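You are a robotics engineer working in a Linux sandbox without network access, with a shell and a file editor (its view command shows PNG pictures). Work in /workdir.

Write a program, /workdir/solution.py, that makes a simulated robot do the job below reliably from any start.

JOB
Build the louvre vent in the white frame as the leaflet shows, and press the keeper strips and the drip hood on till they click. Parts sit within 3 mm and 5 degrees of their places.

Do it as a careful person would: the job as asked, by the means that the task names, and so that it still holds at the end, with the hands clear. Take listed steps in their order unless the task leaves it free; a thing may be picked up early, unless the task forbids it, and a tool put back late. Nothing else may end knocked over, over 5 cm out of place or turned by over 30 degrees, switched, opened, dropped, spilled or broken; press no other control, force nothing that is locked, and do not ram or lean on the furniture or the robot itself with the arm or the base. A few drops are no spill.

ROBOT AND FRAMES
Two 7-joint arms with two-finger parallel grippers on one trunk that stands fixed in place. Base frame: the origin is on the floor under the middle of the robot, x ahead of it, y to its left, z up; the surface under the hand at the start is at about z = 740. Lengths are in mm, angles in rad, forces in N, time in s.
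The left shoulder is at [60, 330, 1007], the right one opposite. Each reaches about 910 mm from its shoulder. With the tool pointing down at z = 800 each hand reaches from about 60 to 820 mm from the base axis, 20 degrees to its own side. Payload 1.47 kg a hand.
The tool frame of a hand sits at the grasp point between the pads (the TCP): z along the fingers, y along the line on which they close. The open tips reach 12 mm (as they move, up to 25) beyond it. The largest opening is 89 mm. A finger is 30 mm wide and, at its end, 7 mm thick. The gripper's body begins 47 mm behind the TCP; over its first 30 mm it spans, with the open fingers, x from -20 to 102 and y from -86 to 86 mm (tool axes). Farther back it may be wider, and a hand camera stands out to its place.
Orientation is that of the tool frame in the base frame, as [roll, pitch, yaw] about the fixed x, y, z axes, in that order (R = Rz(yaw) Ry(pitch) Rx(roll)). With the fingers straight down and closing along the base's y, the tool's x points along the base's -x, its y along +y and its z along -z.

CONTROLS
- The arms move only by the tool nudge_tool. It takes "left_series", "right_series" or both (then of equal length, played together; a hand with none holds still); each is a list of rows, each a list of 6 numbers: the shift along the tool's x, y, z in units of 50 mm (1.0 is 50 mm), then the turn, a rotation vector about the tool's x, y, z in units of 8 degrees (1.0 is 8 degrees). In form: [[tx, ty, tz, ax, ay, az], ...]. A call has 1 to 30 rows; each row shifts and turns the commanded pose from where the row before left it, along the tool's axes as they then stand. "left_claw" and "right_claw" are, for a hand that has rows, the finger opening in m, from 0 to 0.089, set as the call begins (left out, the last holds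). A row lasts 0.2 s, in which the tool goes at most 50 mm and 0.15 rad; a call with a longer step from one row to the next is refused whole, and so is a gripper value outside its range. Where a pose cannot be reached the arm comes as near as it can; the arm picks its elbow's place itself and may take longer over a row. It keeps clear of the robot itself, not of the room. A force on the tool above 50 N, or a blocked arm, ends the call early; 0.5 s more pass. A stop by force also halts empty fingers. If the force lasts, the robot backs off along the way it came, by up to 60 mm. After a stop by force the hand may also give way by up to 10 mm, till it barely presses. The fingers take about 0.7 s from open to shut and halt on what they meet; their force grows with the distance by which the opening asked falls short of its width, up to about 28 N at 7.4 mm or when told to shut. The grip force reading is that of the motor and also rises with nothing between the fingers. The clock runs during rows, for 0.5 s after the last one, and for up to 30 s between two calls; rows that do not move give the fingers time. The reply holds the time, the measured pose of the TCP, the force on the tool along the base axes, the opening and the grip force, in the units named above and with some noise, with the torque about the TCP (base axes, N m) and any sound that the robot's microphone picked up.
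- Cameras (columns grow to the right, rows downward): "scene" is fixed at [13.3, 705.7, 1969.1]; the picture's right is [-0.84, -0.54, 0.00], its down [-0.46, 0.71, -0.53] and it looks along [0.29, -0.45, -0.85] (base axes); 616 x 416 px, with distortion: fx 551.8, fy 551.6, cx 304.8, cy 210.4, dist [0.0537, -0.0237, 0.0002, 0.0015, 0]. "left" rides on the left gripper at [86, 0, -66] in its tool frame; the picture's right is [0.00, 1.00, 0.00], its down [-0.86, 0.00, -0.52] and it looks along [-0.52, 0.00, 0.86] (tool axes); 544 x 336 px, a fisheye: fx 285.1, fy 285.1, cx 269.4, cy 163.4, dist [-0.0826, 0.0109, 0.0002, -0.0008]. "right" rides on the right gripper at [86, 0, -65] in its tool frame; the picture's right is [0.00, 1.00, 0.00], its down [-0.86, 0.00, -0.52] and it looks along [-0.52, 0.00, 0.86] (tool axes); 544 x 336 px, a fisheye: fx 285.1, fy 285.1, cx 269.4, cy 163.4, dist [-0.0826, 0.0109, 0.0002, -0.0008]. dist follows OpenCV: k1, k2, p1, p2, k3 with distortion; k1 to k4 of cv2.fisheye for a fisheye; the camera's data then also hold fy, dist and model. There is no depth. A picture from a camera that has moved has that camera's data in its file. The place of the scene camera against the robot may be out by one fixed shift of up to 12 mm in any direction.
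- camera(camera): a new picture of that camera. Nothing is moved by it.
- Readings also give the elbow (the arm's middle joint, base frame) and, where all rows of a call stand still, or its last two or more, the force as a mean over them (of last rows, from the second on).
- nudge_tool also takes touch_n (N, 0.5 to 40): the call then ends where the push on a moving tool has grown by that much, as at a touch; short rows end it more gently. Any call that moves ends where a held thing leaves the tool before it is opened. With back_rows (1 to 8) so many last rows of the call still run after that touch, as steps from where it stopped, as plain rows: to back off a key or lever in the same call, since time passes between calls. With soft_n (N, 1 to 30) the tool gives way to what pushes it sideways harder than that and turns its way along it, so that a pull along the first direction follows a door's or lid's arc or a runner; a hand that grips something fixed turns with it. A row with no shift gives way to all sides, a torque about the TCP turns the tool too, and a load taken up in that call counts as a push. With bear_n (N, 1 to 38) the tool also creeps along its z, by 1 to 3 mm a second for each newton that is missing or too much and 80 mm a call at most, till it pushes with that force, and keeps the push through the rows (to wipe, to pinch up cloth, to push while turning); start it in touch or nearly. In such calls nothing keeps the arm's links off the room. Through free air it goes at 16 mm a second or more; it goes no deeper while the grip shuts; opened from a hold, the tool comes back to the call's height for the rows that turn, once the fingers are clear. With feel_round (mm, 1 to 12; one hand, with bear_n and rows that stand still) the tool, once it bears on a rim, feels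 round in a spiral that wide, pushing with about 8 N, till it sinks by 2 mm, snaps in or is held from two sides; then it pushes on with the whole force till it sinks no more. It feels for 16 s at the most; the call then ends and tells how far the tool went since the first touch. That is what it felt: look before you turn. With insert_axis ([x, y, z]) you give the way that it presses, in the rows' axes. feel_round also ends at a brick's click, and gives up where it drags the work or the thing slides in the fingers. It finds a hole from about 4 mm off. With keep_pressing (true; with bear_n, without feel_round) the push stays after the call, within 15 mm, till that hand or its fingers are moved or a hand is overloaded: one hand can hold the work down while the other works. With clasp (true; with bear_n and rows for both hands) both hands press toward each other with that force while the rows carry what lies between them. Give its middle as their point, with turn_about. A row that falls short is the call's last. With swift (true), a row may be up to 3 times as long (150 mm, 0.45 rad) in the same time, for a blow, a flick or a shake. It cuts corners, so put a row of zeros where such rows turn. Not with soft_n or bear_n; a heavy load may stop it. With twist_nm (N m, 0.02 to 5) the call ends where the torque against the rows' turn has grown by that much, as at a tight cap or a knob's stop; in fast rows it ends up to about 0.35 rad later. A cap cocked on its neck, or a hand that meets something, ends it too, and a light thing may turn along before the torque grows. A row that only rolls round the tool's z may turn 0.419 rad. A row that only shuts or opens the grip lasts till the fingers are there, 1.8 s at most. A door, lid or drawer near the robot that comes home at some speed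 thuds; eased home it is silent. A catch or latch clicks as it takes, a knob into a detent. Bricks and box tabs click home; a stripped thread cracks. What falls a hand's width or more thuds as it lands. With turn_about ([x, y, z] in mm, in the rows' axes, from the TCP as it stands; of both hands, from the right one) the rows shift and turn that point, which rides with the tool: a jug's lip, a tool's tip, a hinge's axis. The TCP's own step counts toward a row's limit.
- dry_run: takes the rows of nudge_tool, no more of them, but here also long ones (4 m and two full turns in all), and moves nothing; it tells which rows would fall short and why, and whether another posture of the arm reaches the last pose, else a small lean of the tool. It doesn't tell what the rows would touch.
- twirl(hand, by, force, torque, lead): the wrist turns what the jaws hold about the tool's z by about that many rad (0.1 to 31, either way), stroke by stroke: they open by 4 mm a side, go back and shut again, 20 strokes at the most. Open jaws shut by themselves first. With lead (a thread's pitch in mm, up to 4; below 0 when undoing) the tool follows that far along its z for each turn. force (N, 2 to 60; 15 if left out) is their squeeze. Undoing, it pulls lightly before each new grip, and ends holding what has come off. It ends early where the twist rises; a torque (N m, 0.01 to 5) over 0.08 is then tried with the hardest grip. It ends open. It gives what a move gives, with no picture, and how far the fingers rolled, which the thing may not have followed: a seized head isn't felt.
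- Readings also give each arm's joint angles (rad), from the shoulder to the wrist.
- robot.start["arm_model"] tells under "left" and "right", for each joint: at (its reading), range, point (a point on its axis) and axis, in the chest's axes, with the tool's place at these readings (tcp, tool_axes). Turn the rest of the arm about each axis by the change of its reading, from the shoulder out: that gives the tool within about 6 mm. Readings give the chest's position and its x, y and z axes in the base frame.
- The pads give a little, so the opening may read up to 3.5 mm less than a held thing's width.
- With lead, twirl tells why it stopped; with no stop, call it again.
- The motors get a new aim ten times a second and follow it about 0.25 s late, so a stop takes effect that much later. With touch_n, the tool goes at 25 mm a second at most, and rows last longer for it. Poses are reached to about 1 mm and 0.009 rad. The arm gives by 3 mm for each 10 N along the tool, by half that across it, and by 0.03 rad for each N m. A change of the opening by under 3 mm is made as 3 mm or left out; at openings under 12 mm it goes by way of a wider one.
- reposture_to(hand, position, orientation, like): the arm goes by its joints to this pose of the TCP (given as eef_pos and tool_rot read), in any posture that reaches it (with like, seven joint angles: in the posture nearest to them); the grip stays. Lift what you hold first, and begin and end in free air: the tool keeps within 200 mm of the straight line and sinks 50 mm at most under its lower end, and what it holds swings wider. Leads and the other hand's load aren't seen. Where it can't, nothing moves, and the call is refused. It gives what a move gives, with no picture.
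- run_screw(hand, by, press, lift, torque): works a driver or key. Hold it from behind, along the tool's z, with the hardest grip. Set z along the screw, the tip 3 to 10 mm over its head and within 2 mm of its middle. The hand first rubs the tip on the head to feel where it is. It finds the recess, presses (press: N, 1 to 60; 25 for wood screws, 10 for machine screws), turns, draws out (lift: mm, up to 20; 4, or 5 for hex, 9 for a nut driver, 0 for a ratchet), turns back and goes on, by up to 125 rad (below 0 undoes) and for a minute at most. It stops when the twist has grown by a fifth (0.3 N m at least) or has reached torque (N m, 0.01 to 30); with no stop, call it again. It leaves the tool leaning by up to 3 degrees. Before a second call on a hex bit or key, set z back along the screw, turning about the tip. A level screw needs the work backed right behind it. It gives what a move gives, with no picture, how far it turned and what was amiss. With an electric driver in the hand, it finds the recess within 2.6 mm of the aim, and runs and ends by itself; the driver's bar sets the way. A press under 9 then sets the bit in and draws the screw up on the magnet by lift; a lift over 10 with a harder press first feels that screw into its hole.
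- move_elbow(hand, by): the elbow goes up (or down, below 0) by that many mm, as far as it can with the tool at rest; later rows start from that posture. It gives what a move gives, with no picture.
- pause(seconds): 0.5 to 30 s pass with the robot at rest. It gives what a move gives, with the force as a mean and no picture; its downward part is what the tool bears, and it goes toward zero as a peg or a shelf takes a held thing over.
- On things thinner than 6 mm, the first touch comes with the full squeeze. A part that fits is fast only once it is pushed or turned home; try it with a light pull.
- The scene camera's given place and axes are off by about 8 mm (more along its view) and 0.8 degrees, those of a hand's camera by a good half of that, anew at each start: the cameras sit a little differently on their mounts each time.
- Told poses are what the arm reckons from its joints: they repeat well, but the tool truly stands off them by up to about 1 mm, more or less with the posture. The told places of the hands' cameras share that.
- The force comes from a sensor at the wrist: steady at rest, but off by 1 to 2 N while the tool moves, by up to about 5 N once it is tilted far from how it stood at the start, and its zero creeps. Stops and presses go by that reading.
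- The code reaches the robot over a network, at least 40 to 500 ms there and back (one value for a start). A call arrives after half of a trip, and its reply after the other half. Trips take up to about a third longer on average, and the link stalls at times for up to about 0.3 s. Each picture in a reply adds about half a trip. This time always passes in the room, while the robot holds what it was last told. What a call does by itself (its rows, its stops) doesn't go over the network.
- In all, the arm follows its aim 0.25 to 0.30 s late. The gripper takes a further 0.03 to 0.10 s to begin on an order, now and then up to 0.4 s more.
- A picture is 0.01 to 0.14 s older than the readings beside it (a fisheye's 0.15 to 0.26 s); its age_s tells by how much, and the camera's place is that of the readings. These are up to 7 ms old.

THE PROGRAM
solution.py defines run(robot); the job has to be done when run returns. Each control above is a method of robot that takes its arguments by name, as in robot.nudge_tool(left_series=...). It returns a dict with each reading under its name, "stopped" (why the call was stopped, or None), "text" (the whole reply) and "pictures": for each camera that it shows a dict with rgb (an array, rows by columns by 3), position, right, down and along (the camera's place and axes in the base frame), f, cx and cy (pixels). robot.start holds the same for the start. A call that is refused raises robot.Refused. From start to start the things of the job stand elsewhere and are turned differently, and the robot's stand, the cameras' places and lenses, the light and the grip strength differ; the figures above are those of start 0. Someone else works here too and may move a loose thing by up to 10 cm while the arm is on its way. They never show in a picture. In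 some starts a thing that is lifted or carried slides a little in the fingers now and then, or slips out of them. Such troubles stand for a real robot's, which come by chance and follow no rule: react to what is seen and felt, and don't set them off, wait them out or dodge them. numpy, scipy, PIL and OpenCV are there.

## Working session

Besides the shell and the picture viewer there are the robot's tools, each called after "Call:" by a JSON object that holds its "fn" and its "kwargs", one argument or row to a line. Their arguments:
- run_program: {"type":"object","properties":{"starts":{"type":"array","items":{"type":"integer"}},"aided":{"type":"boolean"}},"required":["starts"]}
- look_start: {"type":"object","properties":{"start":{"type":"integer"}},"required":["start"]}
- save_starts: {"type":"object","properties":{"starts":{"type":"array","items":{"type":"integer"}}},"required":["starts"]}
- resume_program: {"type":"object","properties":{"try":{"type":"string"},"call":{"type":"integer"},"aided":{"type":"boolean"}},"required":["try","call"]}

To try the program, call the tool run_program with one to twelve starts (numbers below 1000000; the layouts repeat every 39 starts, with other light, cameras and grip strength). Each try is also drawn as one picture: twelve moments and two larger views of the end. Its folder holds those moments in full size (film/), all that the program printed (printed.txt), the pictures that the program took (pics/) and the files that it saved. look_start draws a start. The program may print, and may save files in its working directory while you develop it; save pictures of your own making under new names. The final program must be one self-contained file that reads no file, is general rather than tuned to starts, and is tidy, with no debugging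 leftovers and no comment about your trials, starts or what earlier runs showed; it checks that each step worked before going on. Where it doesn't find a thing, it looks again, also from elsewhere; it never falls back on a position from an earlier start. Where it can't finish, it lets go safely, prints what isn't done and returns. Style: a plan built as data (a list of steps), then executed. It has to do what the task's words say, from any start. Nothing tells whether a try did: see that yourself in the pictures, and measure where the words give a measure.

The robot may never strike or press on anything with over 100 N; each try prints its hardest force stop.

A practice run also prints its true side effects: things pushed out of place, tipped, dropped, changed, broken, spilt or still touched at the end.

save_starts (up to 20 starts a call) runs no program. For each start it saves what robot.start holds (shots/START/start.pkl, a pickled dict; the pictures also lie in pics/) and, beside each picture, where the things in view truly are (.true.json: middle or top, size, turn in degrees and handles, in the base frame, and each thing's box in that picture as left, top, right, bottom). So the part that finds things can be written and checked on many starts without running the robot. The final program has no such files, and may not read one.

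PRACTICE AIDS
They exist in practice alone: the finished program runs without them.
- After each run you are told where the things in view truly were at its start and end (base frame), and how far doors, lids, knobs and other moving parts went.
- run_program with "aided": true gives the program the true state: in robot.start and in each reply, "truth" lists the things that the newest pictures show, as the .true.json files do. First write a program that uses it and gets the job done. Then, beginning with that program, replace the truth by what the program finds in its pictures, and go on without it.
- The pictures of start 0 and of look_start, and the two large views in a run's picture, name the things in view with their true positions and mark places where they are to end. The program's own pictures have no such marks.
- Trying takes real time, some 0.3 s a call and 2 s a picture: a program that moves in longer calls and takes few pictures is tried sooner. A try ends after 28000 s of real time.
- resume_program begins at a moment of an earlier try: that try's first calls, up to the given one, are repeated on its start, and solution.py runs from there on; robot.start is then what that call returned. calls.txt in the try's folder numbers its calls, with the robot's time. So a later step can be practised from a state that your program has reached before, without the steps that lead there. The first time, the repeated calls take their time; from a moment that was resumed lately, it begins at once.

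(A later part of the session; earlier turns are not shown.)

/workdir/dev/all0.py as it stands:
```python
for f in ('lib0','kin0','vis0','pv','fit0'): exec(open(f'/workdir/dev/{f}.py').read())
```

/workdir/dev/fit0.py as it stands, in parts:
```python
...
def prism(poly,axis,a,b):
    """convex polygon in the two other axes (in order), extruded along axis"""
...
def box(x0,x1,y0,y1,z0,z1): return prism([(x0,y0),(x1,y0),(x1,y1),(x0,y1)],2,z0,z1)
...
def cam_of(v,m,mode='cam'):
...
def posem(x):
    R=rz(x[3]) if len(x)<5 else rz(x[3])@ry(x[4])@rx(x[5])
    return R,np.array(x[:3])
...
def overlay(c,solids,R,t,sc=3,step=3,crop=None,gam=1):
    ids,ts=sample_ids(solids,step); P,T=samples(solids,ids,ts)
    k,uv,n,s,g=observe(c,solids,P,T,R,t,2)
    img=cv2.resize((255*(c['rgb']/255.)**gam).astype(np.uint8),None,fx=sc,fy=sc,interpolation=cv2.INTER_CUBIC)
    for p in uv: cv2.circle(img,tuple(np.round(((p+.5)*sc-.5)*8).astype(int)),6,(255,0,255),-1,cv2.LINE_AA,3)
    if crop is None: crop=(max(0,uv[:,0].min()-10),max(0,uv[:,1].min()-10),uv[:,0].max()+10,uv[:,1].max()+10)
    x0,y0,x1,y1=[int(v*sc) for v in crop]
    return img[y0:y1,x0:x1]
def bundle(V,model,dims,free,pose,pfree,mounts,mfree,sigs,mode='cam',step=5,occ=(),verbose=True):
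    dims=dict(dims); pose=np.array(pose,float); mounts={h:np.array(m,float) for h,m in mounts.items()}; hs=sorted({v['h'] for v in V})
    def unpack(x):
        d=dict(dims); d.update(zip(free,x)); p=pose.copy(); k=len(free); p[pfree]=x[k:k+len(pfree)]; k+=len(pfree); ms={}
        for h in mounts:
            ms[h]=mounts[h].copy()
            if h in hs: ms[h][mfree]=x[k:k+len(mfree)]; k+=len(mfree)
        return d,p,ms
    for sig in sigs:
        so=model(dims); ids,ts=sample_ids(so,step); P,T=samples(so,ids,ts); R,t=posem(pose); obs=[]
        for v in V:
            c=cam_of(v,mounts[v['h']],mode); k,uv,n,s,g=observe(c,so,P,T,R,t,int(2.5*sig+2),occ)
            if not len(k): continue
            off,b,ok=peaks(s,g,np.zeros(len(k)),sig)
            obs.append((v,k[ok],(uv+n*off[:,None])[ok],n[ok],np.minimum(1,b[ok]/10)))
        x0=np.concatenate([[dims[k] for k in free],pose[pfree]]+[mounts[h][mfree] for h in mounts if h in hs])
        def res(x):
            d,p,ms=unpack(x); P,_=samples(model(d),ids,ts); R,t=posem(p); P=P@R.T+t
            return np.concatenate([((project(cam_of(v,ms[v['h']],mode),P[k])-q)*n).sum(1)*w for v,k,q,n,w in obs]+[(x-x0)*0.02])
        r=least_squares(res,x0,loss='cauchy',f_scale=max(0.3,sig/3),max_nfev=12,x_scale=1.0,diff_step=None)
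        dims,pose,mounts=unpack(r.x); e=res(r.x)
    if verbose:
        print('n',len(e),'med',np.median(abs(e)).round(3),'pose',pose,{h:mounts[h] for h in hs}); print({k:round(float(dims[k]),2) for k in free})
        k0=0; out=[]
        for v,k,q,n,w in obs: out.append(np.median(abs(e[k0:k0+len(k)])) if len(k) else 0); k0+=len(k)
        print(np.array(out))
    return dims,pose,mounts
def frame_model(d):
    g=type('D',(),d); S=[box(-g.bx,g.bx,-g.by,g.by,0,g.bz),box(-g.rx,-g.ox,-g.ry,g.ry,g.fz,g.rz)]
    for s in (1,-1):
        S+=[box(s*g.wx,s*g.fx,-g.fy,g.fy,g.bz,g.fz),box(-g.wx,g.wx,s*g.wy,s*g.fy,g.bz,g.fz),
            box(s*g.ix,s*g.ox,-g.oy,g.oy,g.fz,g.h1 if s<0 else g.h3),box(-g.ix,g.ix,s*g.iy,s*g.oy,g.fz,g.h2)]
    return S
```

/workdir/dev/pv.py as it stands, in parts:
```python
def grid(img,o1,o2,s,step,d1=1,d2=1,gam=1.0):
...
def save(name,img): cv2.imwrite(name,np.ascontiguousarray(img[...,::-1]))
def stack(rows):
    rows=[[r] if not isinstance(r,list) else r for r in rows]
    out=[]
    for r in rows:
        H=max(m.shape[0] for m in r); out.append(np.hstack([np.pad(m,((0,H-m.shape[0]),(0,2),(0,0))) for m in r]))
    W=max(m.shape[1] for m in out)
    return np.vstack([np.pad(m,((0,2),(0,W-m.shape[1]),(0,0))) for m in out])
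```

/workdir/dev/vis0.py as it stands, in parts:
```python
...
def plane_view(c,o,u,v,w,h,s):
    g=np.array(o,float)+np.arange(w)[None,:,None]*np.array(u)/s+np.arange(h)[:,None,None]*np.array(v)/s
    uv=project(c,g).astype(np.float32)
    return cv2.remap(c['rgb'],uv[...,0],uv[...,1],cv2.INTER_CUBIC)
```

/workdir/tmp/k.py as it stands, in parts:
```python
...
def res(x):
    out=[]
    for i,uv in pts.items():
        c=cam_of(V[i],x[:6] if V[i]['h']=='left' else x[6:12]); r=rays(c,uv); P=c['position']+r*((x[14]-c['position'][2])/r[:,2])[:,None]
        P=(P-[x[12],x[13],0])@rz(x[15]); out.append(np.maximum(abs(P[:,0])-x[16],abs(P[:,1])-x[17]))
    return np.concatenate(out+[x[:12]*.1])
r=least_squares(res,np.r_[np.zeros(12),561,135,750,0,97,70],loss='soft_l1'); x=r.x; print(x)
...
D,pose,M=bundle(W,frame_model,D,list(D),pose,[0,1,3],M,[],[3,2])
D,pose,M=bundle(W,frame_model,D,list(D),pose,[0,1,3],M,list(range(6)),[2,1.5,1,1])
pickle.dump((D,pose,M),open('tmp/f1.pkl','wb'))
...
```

View /workdir/tmp/a.png

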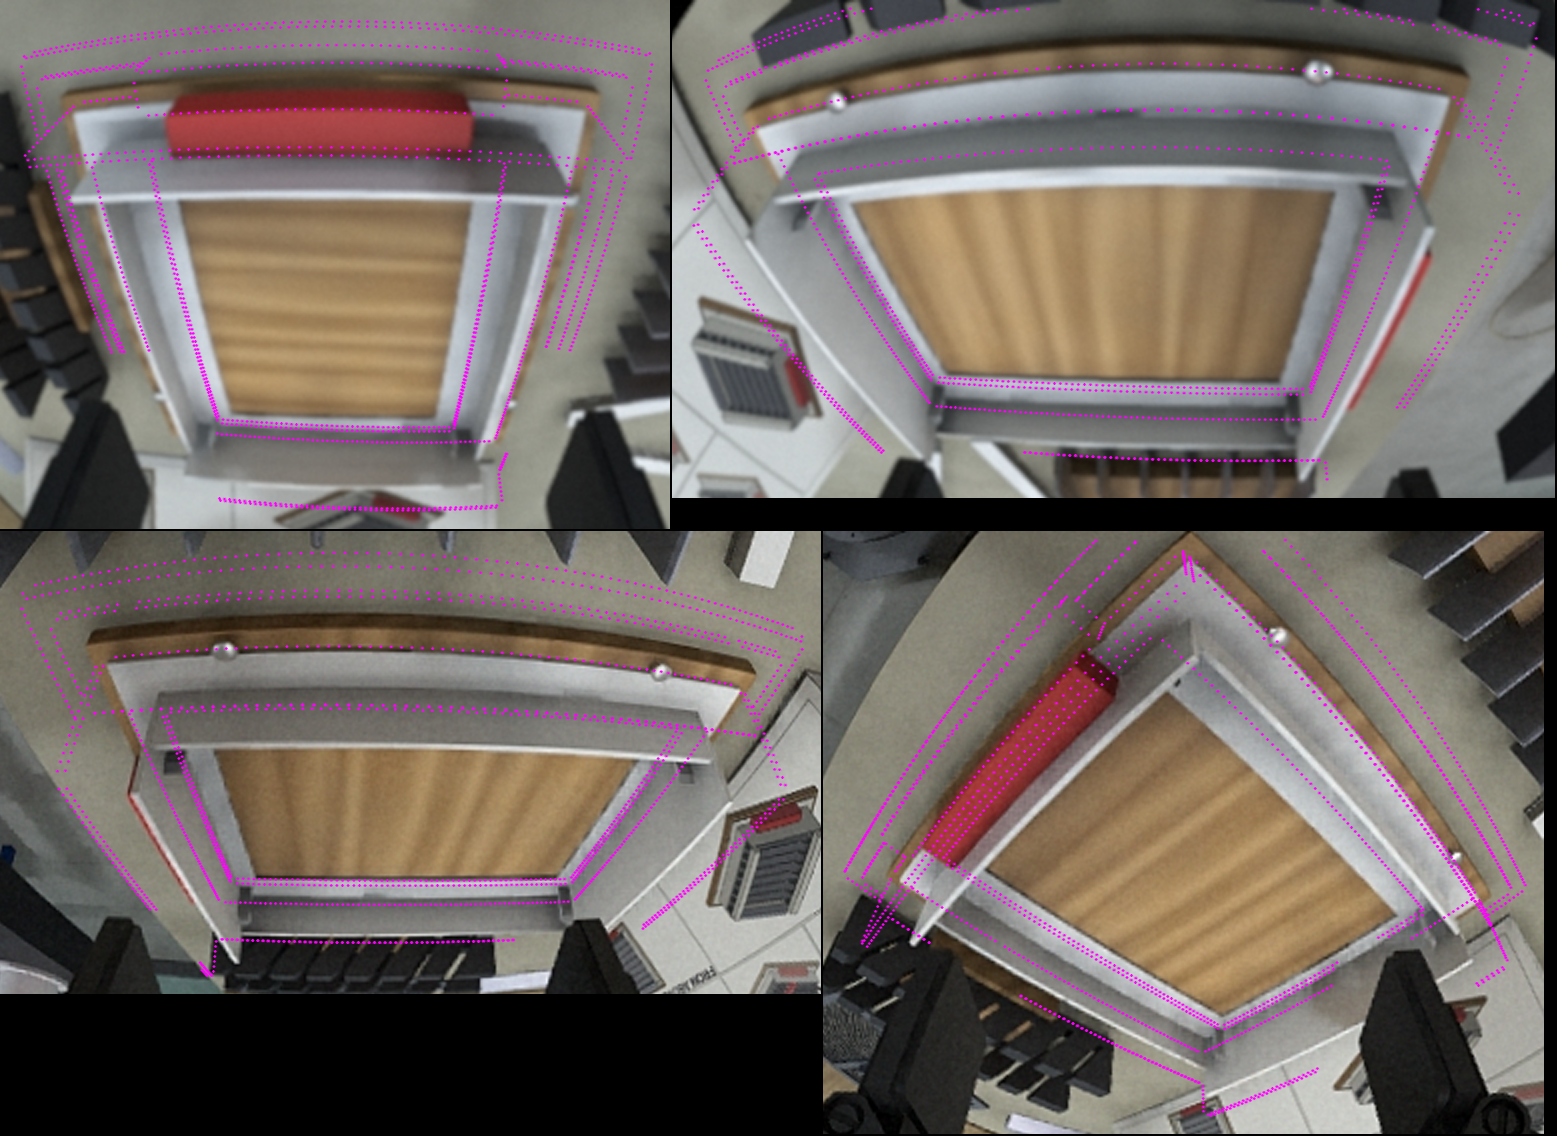

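```bash
cd /workdir; sed -i 's/abs(P\[:,0\])-x\[16\],abs(P\[:,1\])-x\[17\]/abs(P[:,0])-96.5,abs(P[:,1])-69.5/; s/x\[:12\]\*.1/x[:12]*.5/' tmp/k.py; sed -i 's/\[2,1.5,1,1\])/[2,2,1.5,1.5,1,1])/' tmp/k.py; time python3 tmp/k.py
```

```text
[  0.25   1.24 -12.95  -1.77  -0.09  -0.62   3.57  -6.94  -3.66  -0.83  -0.62  -4.01 566.44 134.74 749.47   0.22  97.    70.  ]
n 13156 med 0.471 pose [566.41 134.64 740.     0.28] {'left': array([  0.25,   1.24, -12.95,  -1.77,  -0.09,  -0.62,   0.  ,   0.  ,   0.  ]), 'right': array([ 3.57, -6.94, -3.66, -0.83, -0.62, -4.01,  0.  ,  0.  ,  0.  ])}
{'bx': 136.03, 'by': 126.15, 'bz': 9.87, 'fz': 11.12, 'fx': 130.33, 'fy': 118.77, 'wx': 98.19, 'wy': 71.48, 'ix': 110.23, 'ox': 110.32, 'iy': 98.66, 'oy': 98.81, 'h1': 58.91, 'h3': 58.64, 'h2': 36.44, 'rx': 131.17, 'ry': 61.87, 'rz': 25.39}
[0.28 0.39 0.56 0.4  0.83 0.26 0.32 0.37 1.72 0.62 0.8  1.16 0.55 0.37 0.47 0.43 0.68 1.68]
n 11433 med 0.282 pose [565.14 134.97 740.     0.02] {'left': array([-1.06,  2.08, -6.  , -1.49,  0.36, -0.05,  0.  ,  0.  ,  0.  ]), 'right': array([ 3.74, -5.71,  4.45, -0.35, -0.9 , -2.81,  0.  ,  0.  ,  0.  ])}
{'bx': 134.26, 'by': 121.94, 'bz': 12.16, 'fz': 12.35, 'fx': 127.12, 'fy': 115.09, 'wx': 94.83, 'wy': 68.91, 'ix': 106.86, 'ox': 106.77, 'iy': 95.13, 'oy': 95.05, 'h1': 40.79, 'h3': 58.11, 'h2': 37.83, 'rx': 130.38, 'ry': 59.92, 'rz': 29.1}
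[0.21 0.26 0.31 0.19 0.34 0.26 0.25 0.25 0.18 0.25 0.57 0.32 0.35 0.3  0.35 0.27 0.62 0.16]
real	0m16.000s
user	0m26.897s
sys	0m0.195s
```

View /workdir/tmp/a.png

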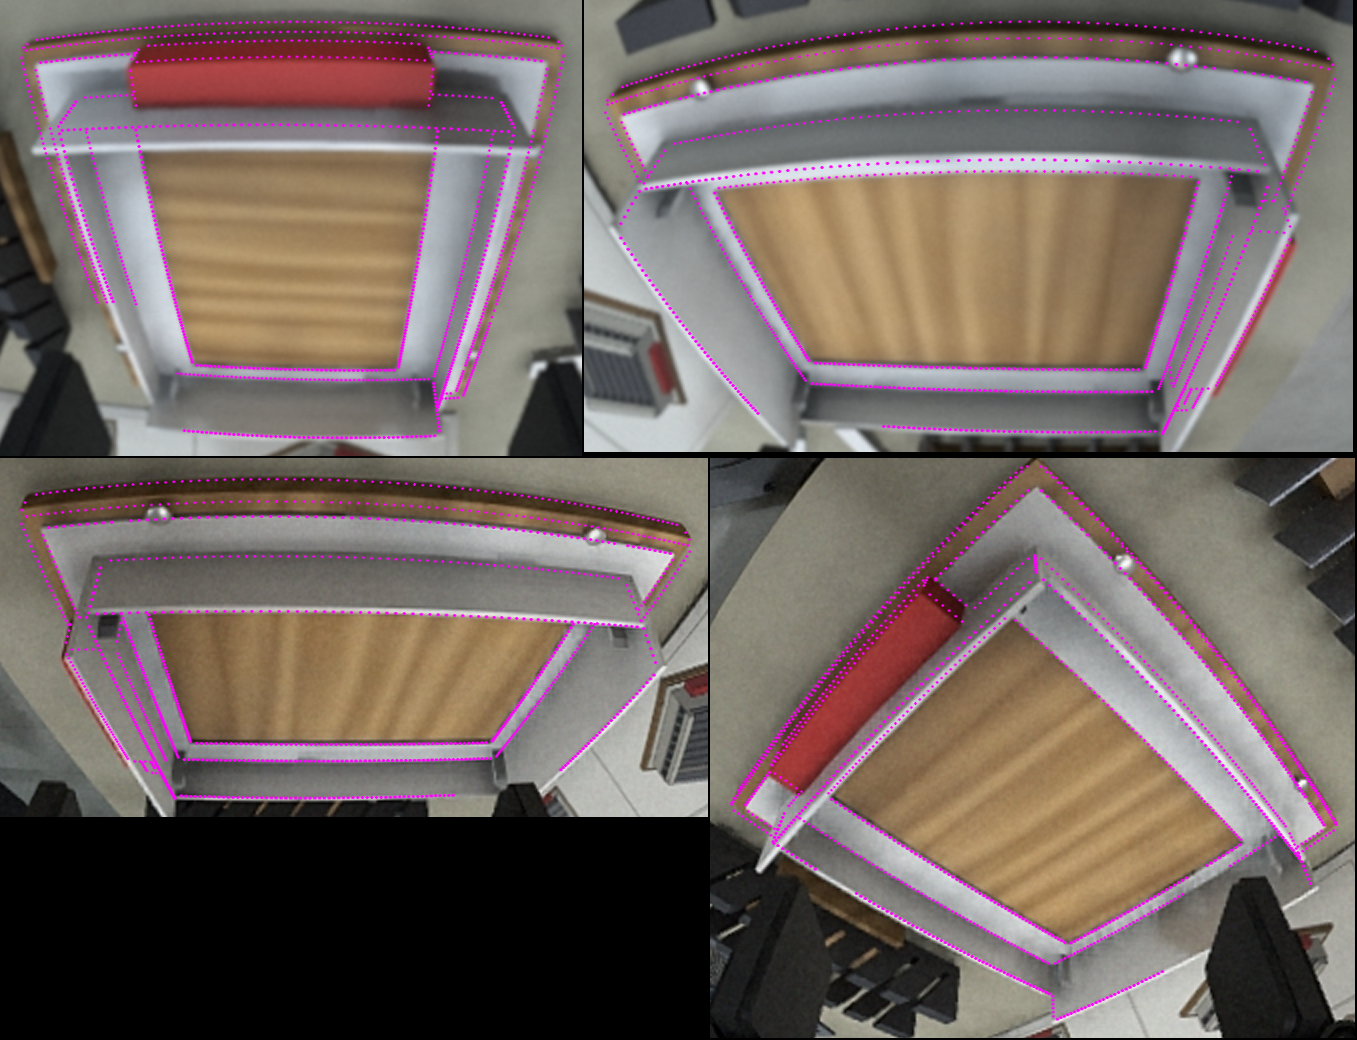

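```bash
cd /workdir; python3 - <<'E'
s=open('dev/fit0.py').read()
s=s.replace("""            obs.append((v,k[ok]""","""            ok&=exclusive(uv,n,off,np.linalg.norm(P[k]@R.T+t-c['position'],axis=1),step,minsep)
            obs.append((v,k[ok]""").replace("occ=(),verbose=True):","occ=(),verbose=True,minsep=1.5):")
s+='''
def exclusive(uv,n,off,dist,step,minsep):
    d=uv[None]-uv[:,None]; a=(d*n[:,None]).sum(2); b=abs(d[...,0]*n[:,None,1]-d[...,1]*n[:,None,0])
    near=(b<(step*0.6*285/dist)[:,None])&(abs(n@n.T)>0.9); np.fill_diagonal(near,False); near&=abs(a)>0.25
    return ~(near&((abs(a-off[:,None])<abs(off)[:,None])|(abs(a)<minsep))).any(1)
'''
open('dev/fit0.py','w').write(s)
E
cat > tmp/k.py <<'E'
exec(open('dev/all0.py').read())
V=pickle.load(open('runs/008_start1/views.pkl','rb'))
_,pose,M=pickle.load(open('tmp/f1.pkl','rb'))
D=dict(bx=134,by=122,bz=10,fz=12,fx=127,fy=115,wx=95,wy=69,ix=107,ox=110,iy=95,oy=98,h1=58,h3=58,h2=37.5,rx=128,ry=60,rz=32)
W=[V[i] for i in list(range(12))+list(range(26,32))]
D,pose,M=bundle(W,frame_model,D,['rx','rz'],pose,[0,1,3],M,list(range(6)),[2,1.5])
D,pose,M=bundle(W,frame_model,D,list(D),pose,[0,1,3],M,list(range(6)),[1.5,1,1,1])
pickle.dump((D,pose,M),open('tmp/f2.pkl','wb'))
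print('eef mode'); M2={h:m.copy() for h,m in M.items()}
bundle(W,frame_model,D,list(D),pose,[0,1,3],M2,list(range(6)),[1.5,1,1,1],mode='eef')
print('f free'); bundle(W,frame_model,D,list(D),pose,[0,1,3],M2,list(range(9)),[1,1])
R,t=posem(pose)
save('tmp/a.png',stack([[overlay(cam_of(V[i],M[V[i]['h']]),frame_model(D),R,t,1.8,step=6) for i in r] for r in ((8,4),(11,31))]))
E
time python3 tmp/k.py
```

```text
n 8926 med 0.28 pose [565.11 135.03 740.    -0.04] {'left': array([-1.14,  1.94, -5.74, -1.47,  0.58,  0.28,  0.  ,  0.  ,  0.  ]), 'right': array([ 3.54, -5.58,  5.16, -0.14, -0.82, -2.5 ,  0.  ,  0.  ,  0.  ])}
{'rx': 127.43, 'rz': 32.99}
[0.27 0.23 0.37 0.22 0.51 0.22 0.22 0.24 0.21 0.26 0.29 0.52 0.43 0.18 0.38 0.24 0.8  0.23]
n 9370 med 0.228 pose [565.13 134.96 740.     0.  ] {'left': array([-0.95,  2.59, -6.48, -1.33,  0.26, -0.04,  0.  ,  0.  ,  0.  ]), 'right': array([ 3.69, -5.33,  4.15, -0.17, -0.91, -2.69,  0.  ,  0.  ,  0.  ])}
{'bx': 134.76, 'by': 122.67, 'bz': 9.41, 'fz': 12.72, 'fx': 127.04, 'fy': 115.04, 'wx': 94.88, 'wy': 68.91, 'ix': 107.01, 'ox': 110.21, 'iy': 95.07, 'oy': 98.14, 'h1': 58.91, 'h3': 58.58, 'h2': 38.52, 'rx': 127.38, 'ry': 59.87, 'rz': 33.62}
[0.19 0.19 0.25 0.21 0.22 0.21 0.17 0.27 0.23 0.22 0.29 0.21 0.34 0.23 0.24 0.21 0.82 0.12]
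eef mode
n 9655 med 0.205 pose [566.17 134.73 740.     0.02] {'left': array([-0.35,  1.55, -6.59, -1.81,  0.41, -0.42,  0.  ,  0.  ,  0.  ]), 'right': array([ 3.72, -4.84,  3.72, -0.1 , -0.94, -2.75,  0.  ,  0.  ,  0.  ])}
{'bx': 134.94, 'by': 122.82, 'bz': 9.48, 'fz': 12.92, 'fx': 127.22, 'fy': 115.08, 'wx': 94.98, 'wy': 68.92, 'ix': 107.12, 'ox': 110.32, 'iy': 95.1, 'oy': 98.14, 'h1': 59.1, 'h3': 58.77, 'h2': 38.74, 'rx': 130.92, 'ry': 59.67, 'rz': 34.17}
[0.19 0.19 0.26 0.19 0.22 0.18 0.14 0.19 0.3  0.19 0.27 0.26 0.3  0.17 0.19 0.2  0.23 0.2 ]
f free
n 9318 med 0.22 pose [565.15 134.94 740.     0.01] {'left': array([-0.63,  2.94, -4.52, -1.32, -0.26, -0.03, -1.45, -0.32,  0.36]), 'right': array([ 3.72, -5.33,  4.02, -0.29, -0.08, -2.68,  0.12,  1.15,  0.16])}
{'bx': 134.8, 'by': 122.66, 'bz': 9.4, 'fz': 12.77, 'fx': 127.05, 'fy': 115.03, 'wx': 94.86, 'wy': 68.89, 'ix': 107.03, 'ox': 110.23, 'iy': 95.03, 'oy': 98.1, 'h1': 58.91, 'h3': 58.53, 'h2': 38.57, 'rx': 127.44, 'ry': 59.87, 'rz': 33.63}
[0.18 0.19 0.24 0.21 0.21 0.21 0.17 0.25 0.18 0.22 0.28 0.21 0.33 0.22 0.22 0.18 0.83 0.15]
real	0m18.919s
user	0m35.466s
sys	0m0.406s
```

View /workdir/tmp/a.png

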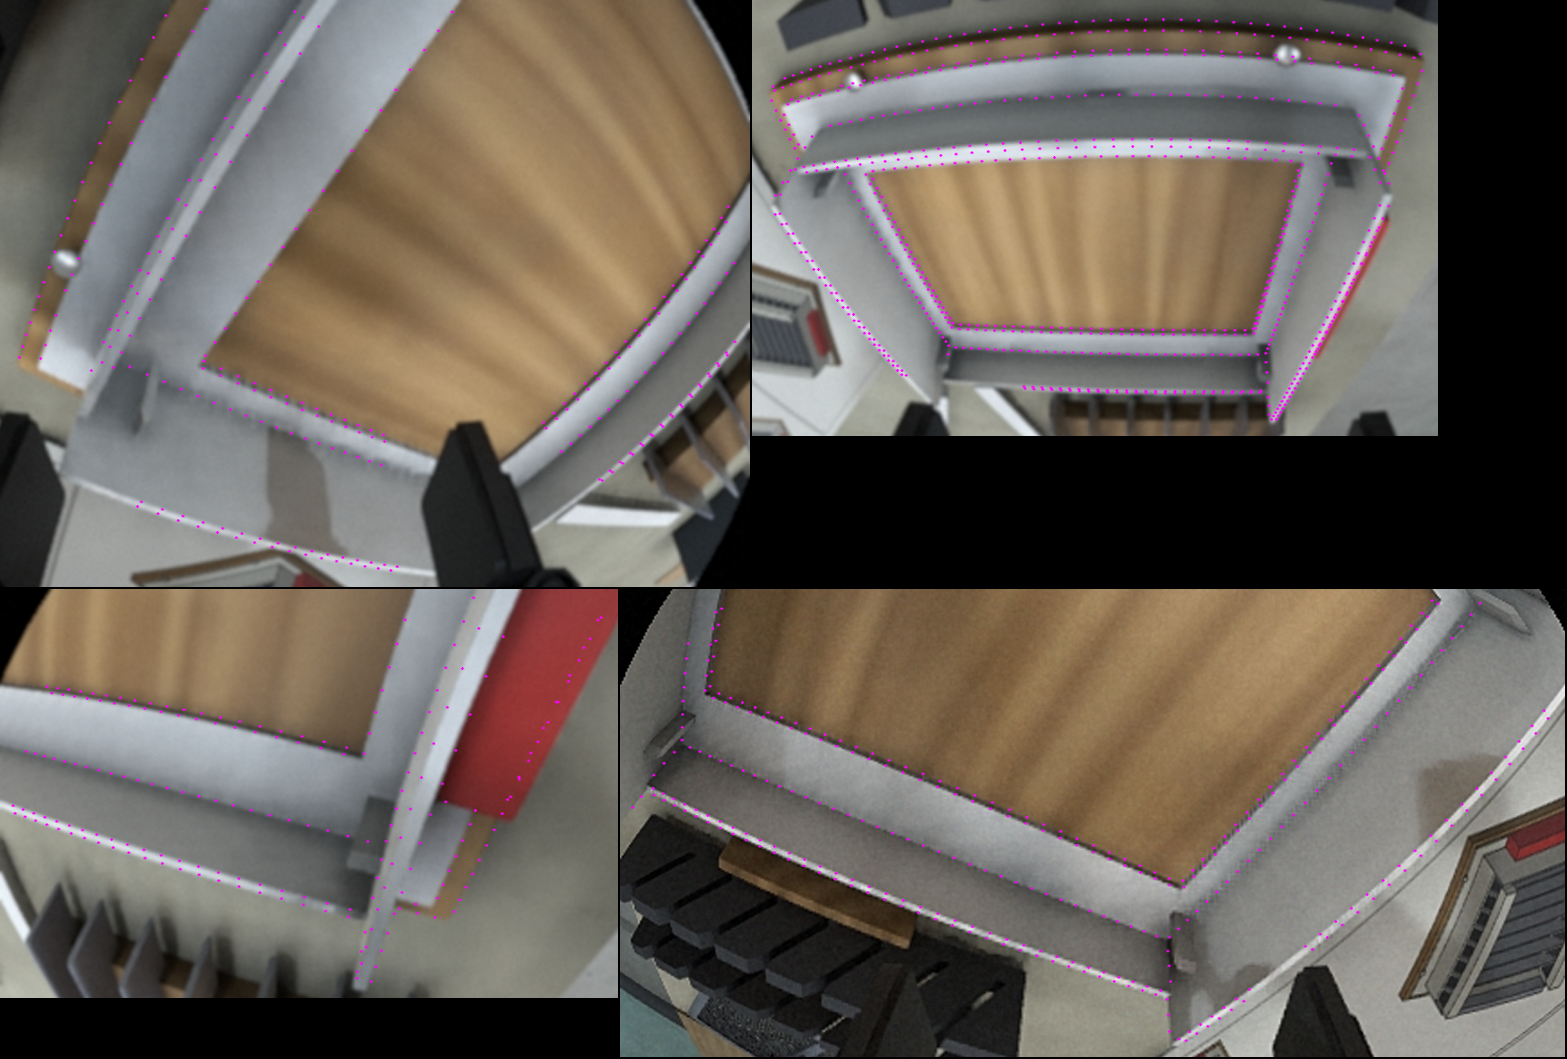

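```bash
cd /workdir; cat > tmp/k.py <<'E'
exec(open('dev/all0.py').read())
V=pickle.load(open('runs/008_start1/views.pkl','rb'))
D,pose,M=pickle.load(open('tmp/f2.pkl','rb'))
D.update(rx=131,rz=34)
W=[V[i] for i in list(range(12))+list(range(26,32))]
D,pose,M=bundle(W,frame_model,D,list(D),pose,[0,1,3],M,list(range(6)),[1.5,1,1,1],mode='eef')
pickle.dump((D,pose,M),open('tmp/f3.pkl','wb'))
C=lambda i: cam_of(V[i],M[V[i]['h']],'eef')
s=11
fx,fy=pose[:2]
a=[grid(plane_view(C(i),[fx+x,fy+y0,740+60],[0,1,0],[0,0,-1],35*s,52*s,s),y0,60,s,5,1,-1) for i,x,y0 in ((8,101,-100),(8,107,-100),(9,-101,-100),(31,101,-100),(0,101,-100))]
b=[grid(plane_view(C(i),[fx+x0,fy+y,740+60],[1,0,0],[0,0,-1],35*s,52*s,s),x0,60,s,5,1,-1) for i,x0,y in ((31,80,-79),(31,-115,-79),(11,-115,79),(4,-115,-82),(28,-115,82))]
save('tmp/a.png',stack([a,b]))
E
time python3 tmp/k.py
```

```text
n 9650 med 0.204 pose [566.17 134.73 740.     0.02] {'left': array([-0.35,  1.55, -6.59, -1.81,  0.41, -0.42,  0.  ,  0.  ,  0.  ]), 'right': array([ 3.72, -4.84,  3.72, -0.1 , -0.94, -2.75,  0.  ,  0.  ,  0.  ])}
{'bx': 134.94, 'by': 122.82, 'bz': 9.48, 'fz': 12.92, 'fx': 127.22, 'fy': 115.08, 'wx': 94.98, 'wy': 68.92, 'ix': 107.12, 'ox': 110.32, 'iy': 95.1, 'oy': 98.14, 'h1': 59.1, 'h3': 58.77, 'h2': 38.74, 'rx': 130.92, 'ry': 59.67, 'rz': 34.17}
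[0.19 0.19 0.26 0.19 0.22 0.18 0.14 0.19 0.31 0.19 0.26 0.25 0.3  0.17 0.19 0.2  0.23 0.2 ]
real	0m8.603s
user	0m14.119s
sys	0m0.204s
```

View /workdir/tmp/a.png

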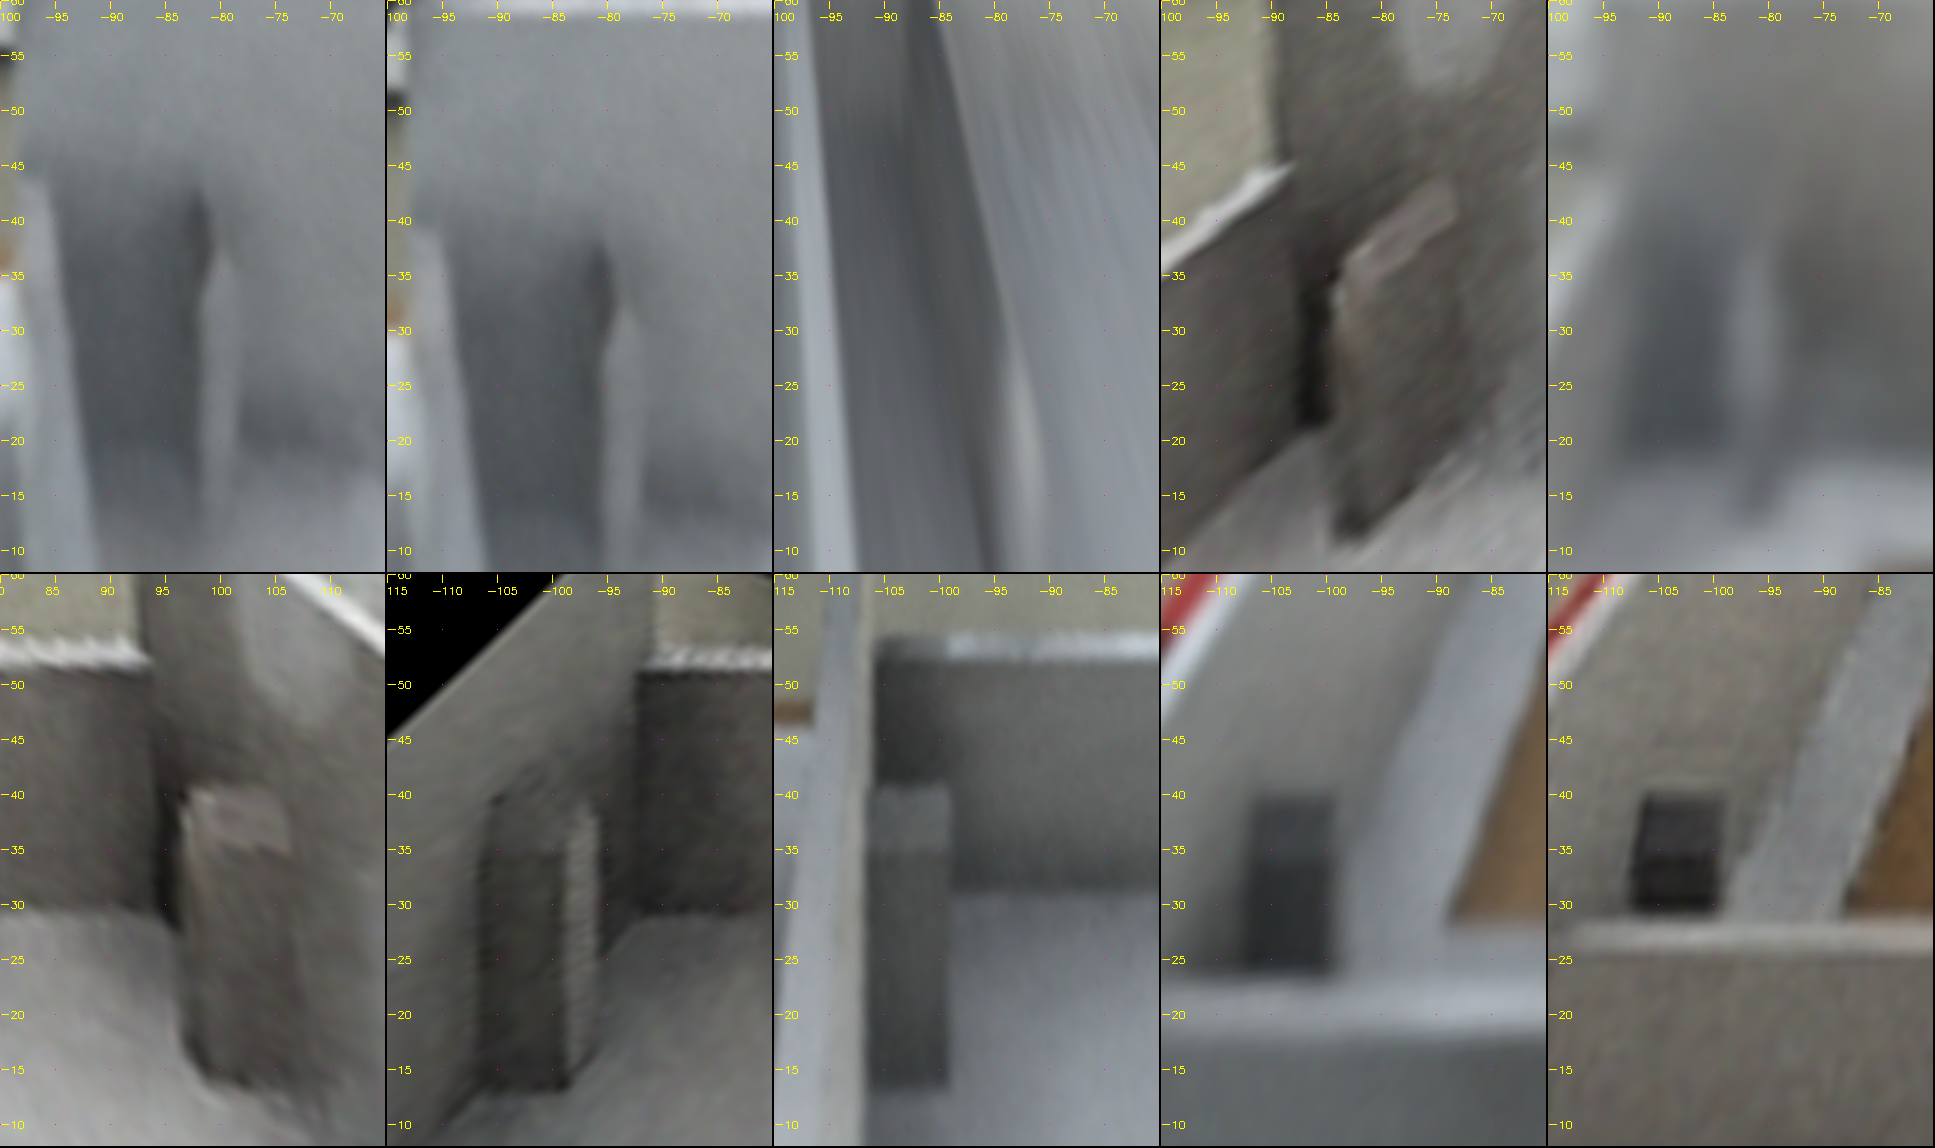

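```bash
cd /workdir; cat >> dev/fit0.py <<'E'
def clip_poly(poly,n,d):
    out=[];n=np.array(n,float)
    for a,b in zip(poly,poly[1:]+poly[:1]):
        fa,fb=np.dot(a,n)-d,np.dot(b,n)-d
        if fa<=0: out.append(a)
        if fa*fb<0: out.append(tuple(np.array(a)+(np.array(b)-np.array(a))*fa/(fa-fb)))
    return out
def comb_model(d):
    g=type('D',(),d); a=math.radians(g.ang); u=np.array([math.cos(a),math.sin(a)]); w=np.array([-math.sin(a),math.cos(a)])
    S=[box(-g.L,g.L,-g.t,g.t,0,g.zb)]
    for k in range(8):
        poly=[(-g.L,g.zb),(g.L,g.zb),(g.L,g.H),(-g.L,g.H)]
        if k>0:
            m=np.array([g.x0+(k-1)*g.p,g.H]); poly=clip_poly(poly,-u,-(m@u+g.w/2))
            c=m+u*g.w/2-w*g.ca; n=-(u*math.cos(g.fa)-w*math.sin(g.fa)); poly=clip_poly(poly,n,c@n)
        if k<7:
            m=np.array([g.x0+k*g.p,g.H]); poly=clip_poly(poly,u,m@u-g.w/2)
            c=m-u*g.w/2-w*g.cb; n=(u*math.cos(g.fb)+w*math.sin(g.fb)); poly=clip_poly(poly,n,c@n)
        S.append(prism(poly,1,-g.t,g.t))
    return S
def screen_model(d):
    g=type('D',(),d); S=[box(-g.m,g.m,-g.iy,g.iy,0,g.h),box(-g.tt,g.tt,-g.tl,g.tl,g.h,g.H),box(-g.ix,g.ix,-g.iy,g.iy,0,g.hm)]
    for s in (1,-1): S+=[box(s*g.ix,s*g.L,-g.W,g.W,0,g.h),box(-g.ix,g.ix,s*g.iy,s*g.W,0,g.h)]
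    return S
E
cat > tmp/k.py <<'E'
exec(open('dev/all0.py').read())
V=pickle.load(open('runs/008_start1/views.pkl','rb'))
D,pose,M=pickle.load(open('tmp/f3.pkl','rb'))
C=lambda i: cam_of(V[i],M[V[i]['h']],'eef')
d=dict(L=106.5,t=6,H=46,zb=10,ang=35,x0=-92,p=27,w=3.8,ca=5,cb=6,fa=0.5,fb=0.35)
occ=[box(476,586,-94,-10,740,744),box(476,586,-94,-85,740,758),box(476,586,-71,-33,740,758),box(476,586,-19,-10,740,758),box(425,638,-32,-20,744,790)]
W=[V[i] for i in range(12,18)]
d,p,_=bundle(W,comb_model,d,['L','t','H'],[532,-78,744,0],[0,1,2,3],M,[],[3,2,1],mode='eef',occ=occ,step=3)
d,p,_=bundle(W,comb_model,d,['L','t','H','ang','x0','p','w'],p,[0,1,2,3],M,[],[2,1.5,1,1],mode='eef',occ=occ,step=3)
s=20
def lines(img,x0,z0):
    for E,_,_ in comb_model(d):
        for a,b in E:
            if a[1]==b[1]: cv2.line(img,(int((a[0]-x0)*s),int((z0-a[2])*s)),(int((b[0]-x0)*s),int((z0-b[2])*s)),(255,0,255),1)
    return img
a=[lines(grid(plane_view(C(i),[p[0]+x0,p[1]-6,p[2]+50],[1,0,0],[0,0,-1],46*s,52*s,s),x0,50,s,5,1,-1,0.45),x0,50) for i,x0 in ((13,-108),(14,62))]
save('tmp/a.png',stack([a]))
E
time python3 tmp/k.py
```

```text
n 1470 med 0.295 pose [530.95 -78.46 744.86   0.04] {'right': array([ 3.72, -4.84,  3.72, -0.1 , -0.94, -2.75,  0.  ,  0.  ,  0.  ])}
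{'L': 106.12, 't': 5.96, 'H': 46.13}
[0.4  0.3  0.27 0.28 0.24 0.28]
n 1485 med 0.272 pose [531.03 -78.44 744.7    0.02] {'right': array([ 3.72, -4.84,  3.72, -0.1 , -0.94, -2.75,  0.  ,  0.  ,  0.  ])}
{'L': 106.18, 't': 5.94, 'H': 46.36, 'ang': 33.7, 'x0': -91.96, 'p': 27.07, 'w': 3.71}
[0.32 0.33 0.23 0.3  0.2  0.3 ]
real	0m3.722s
user	0m5.201s
sys	0m0.373s
```

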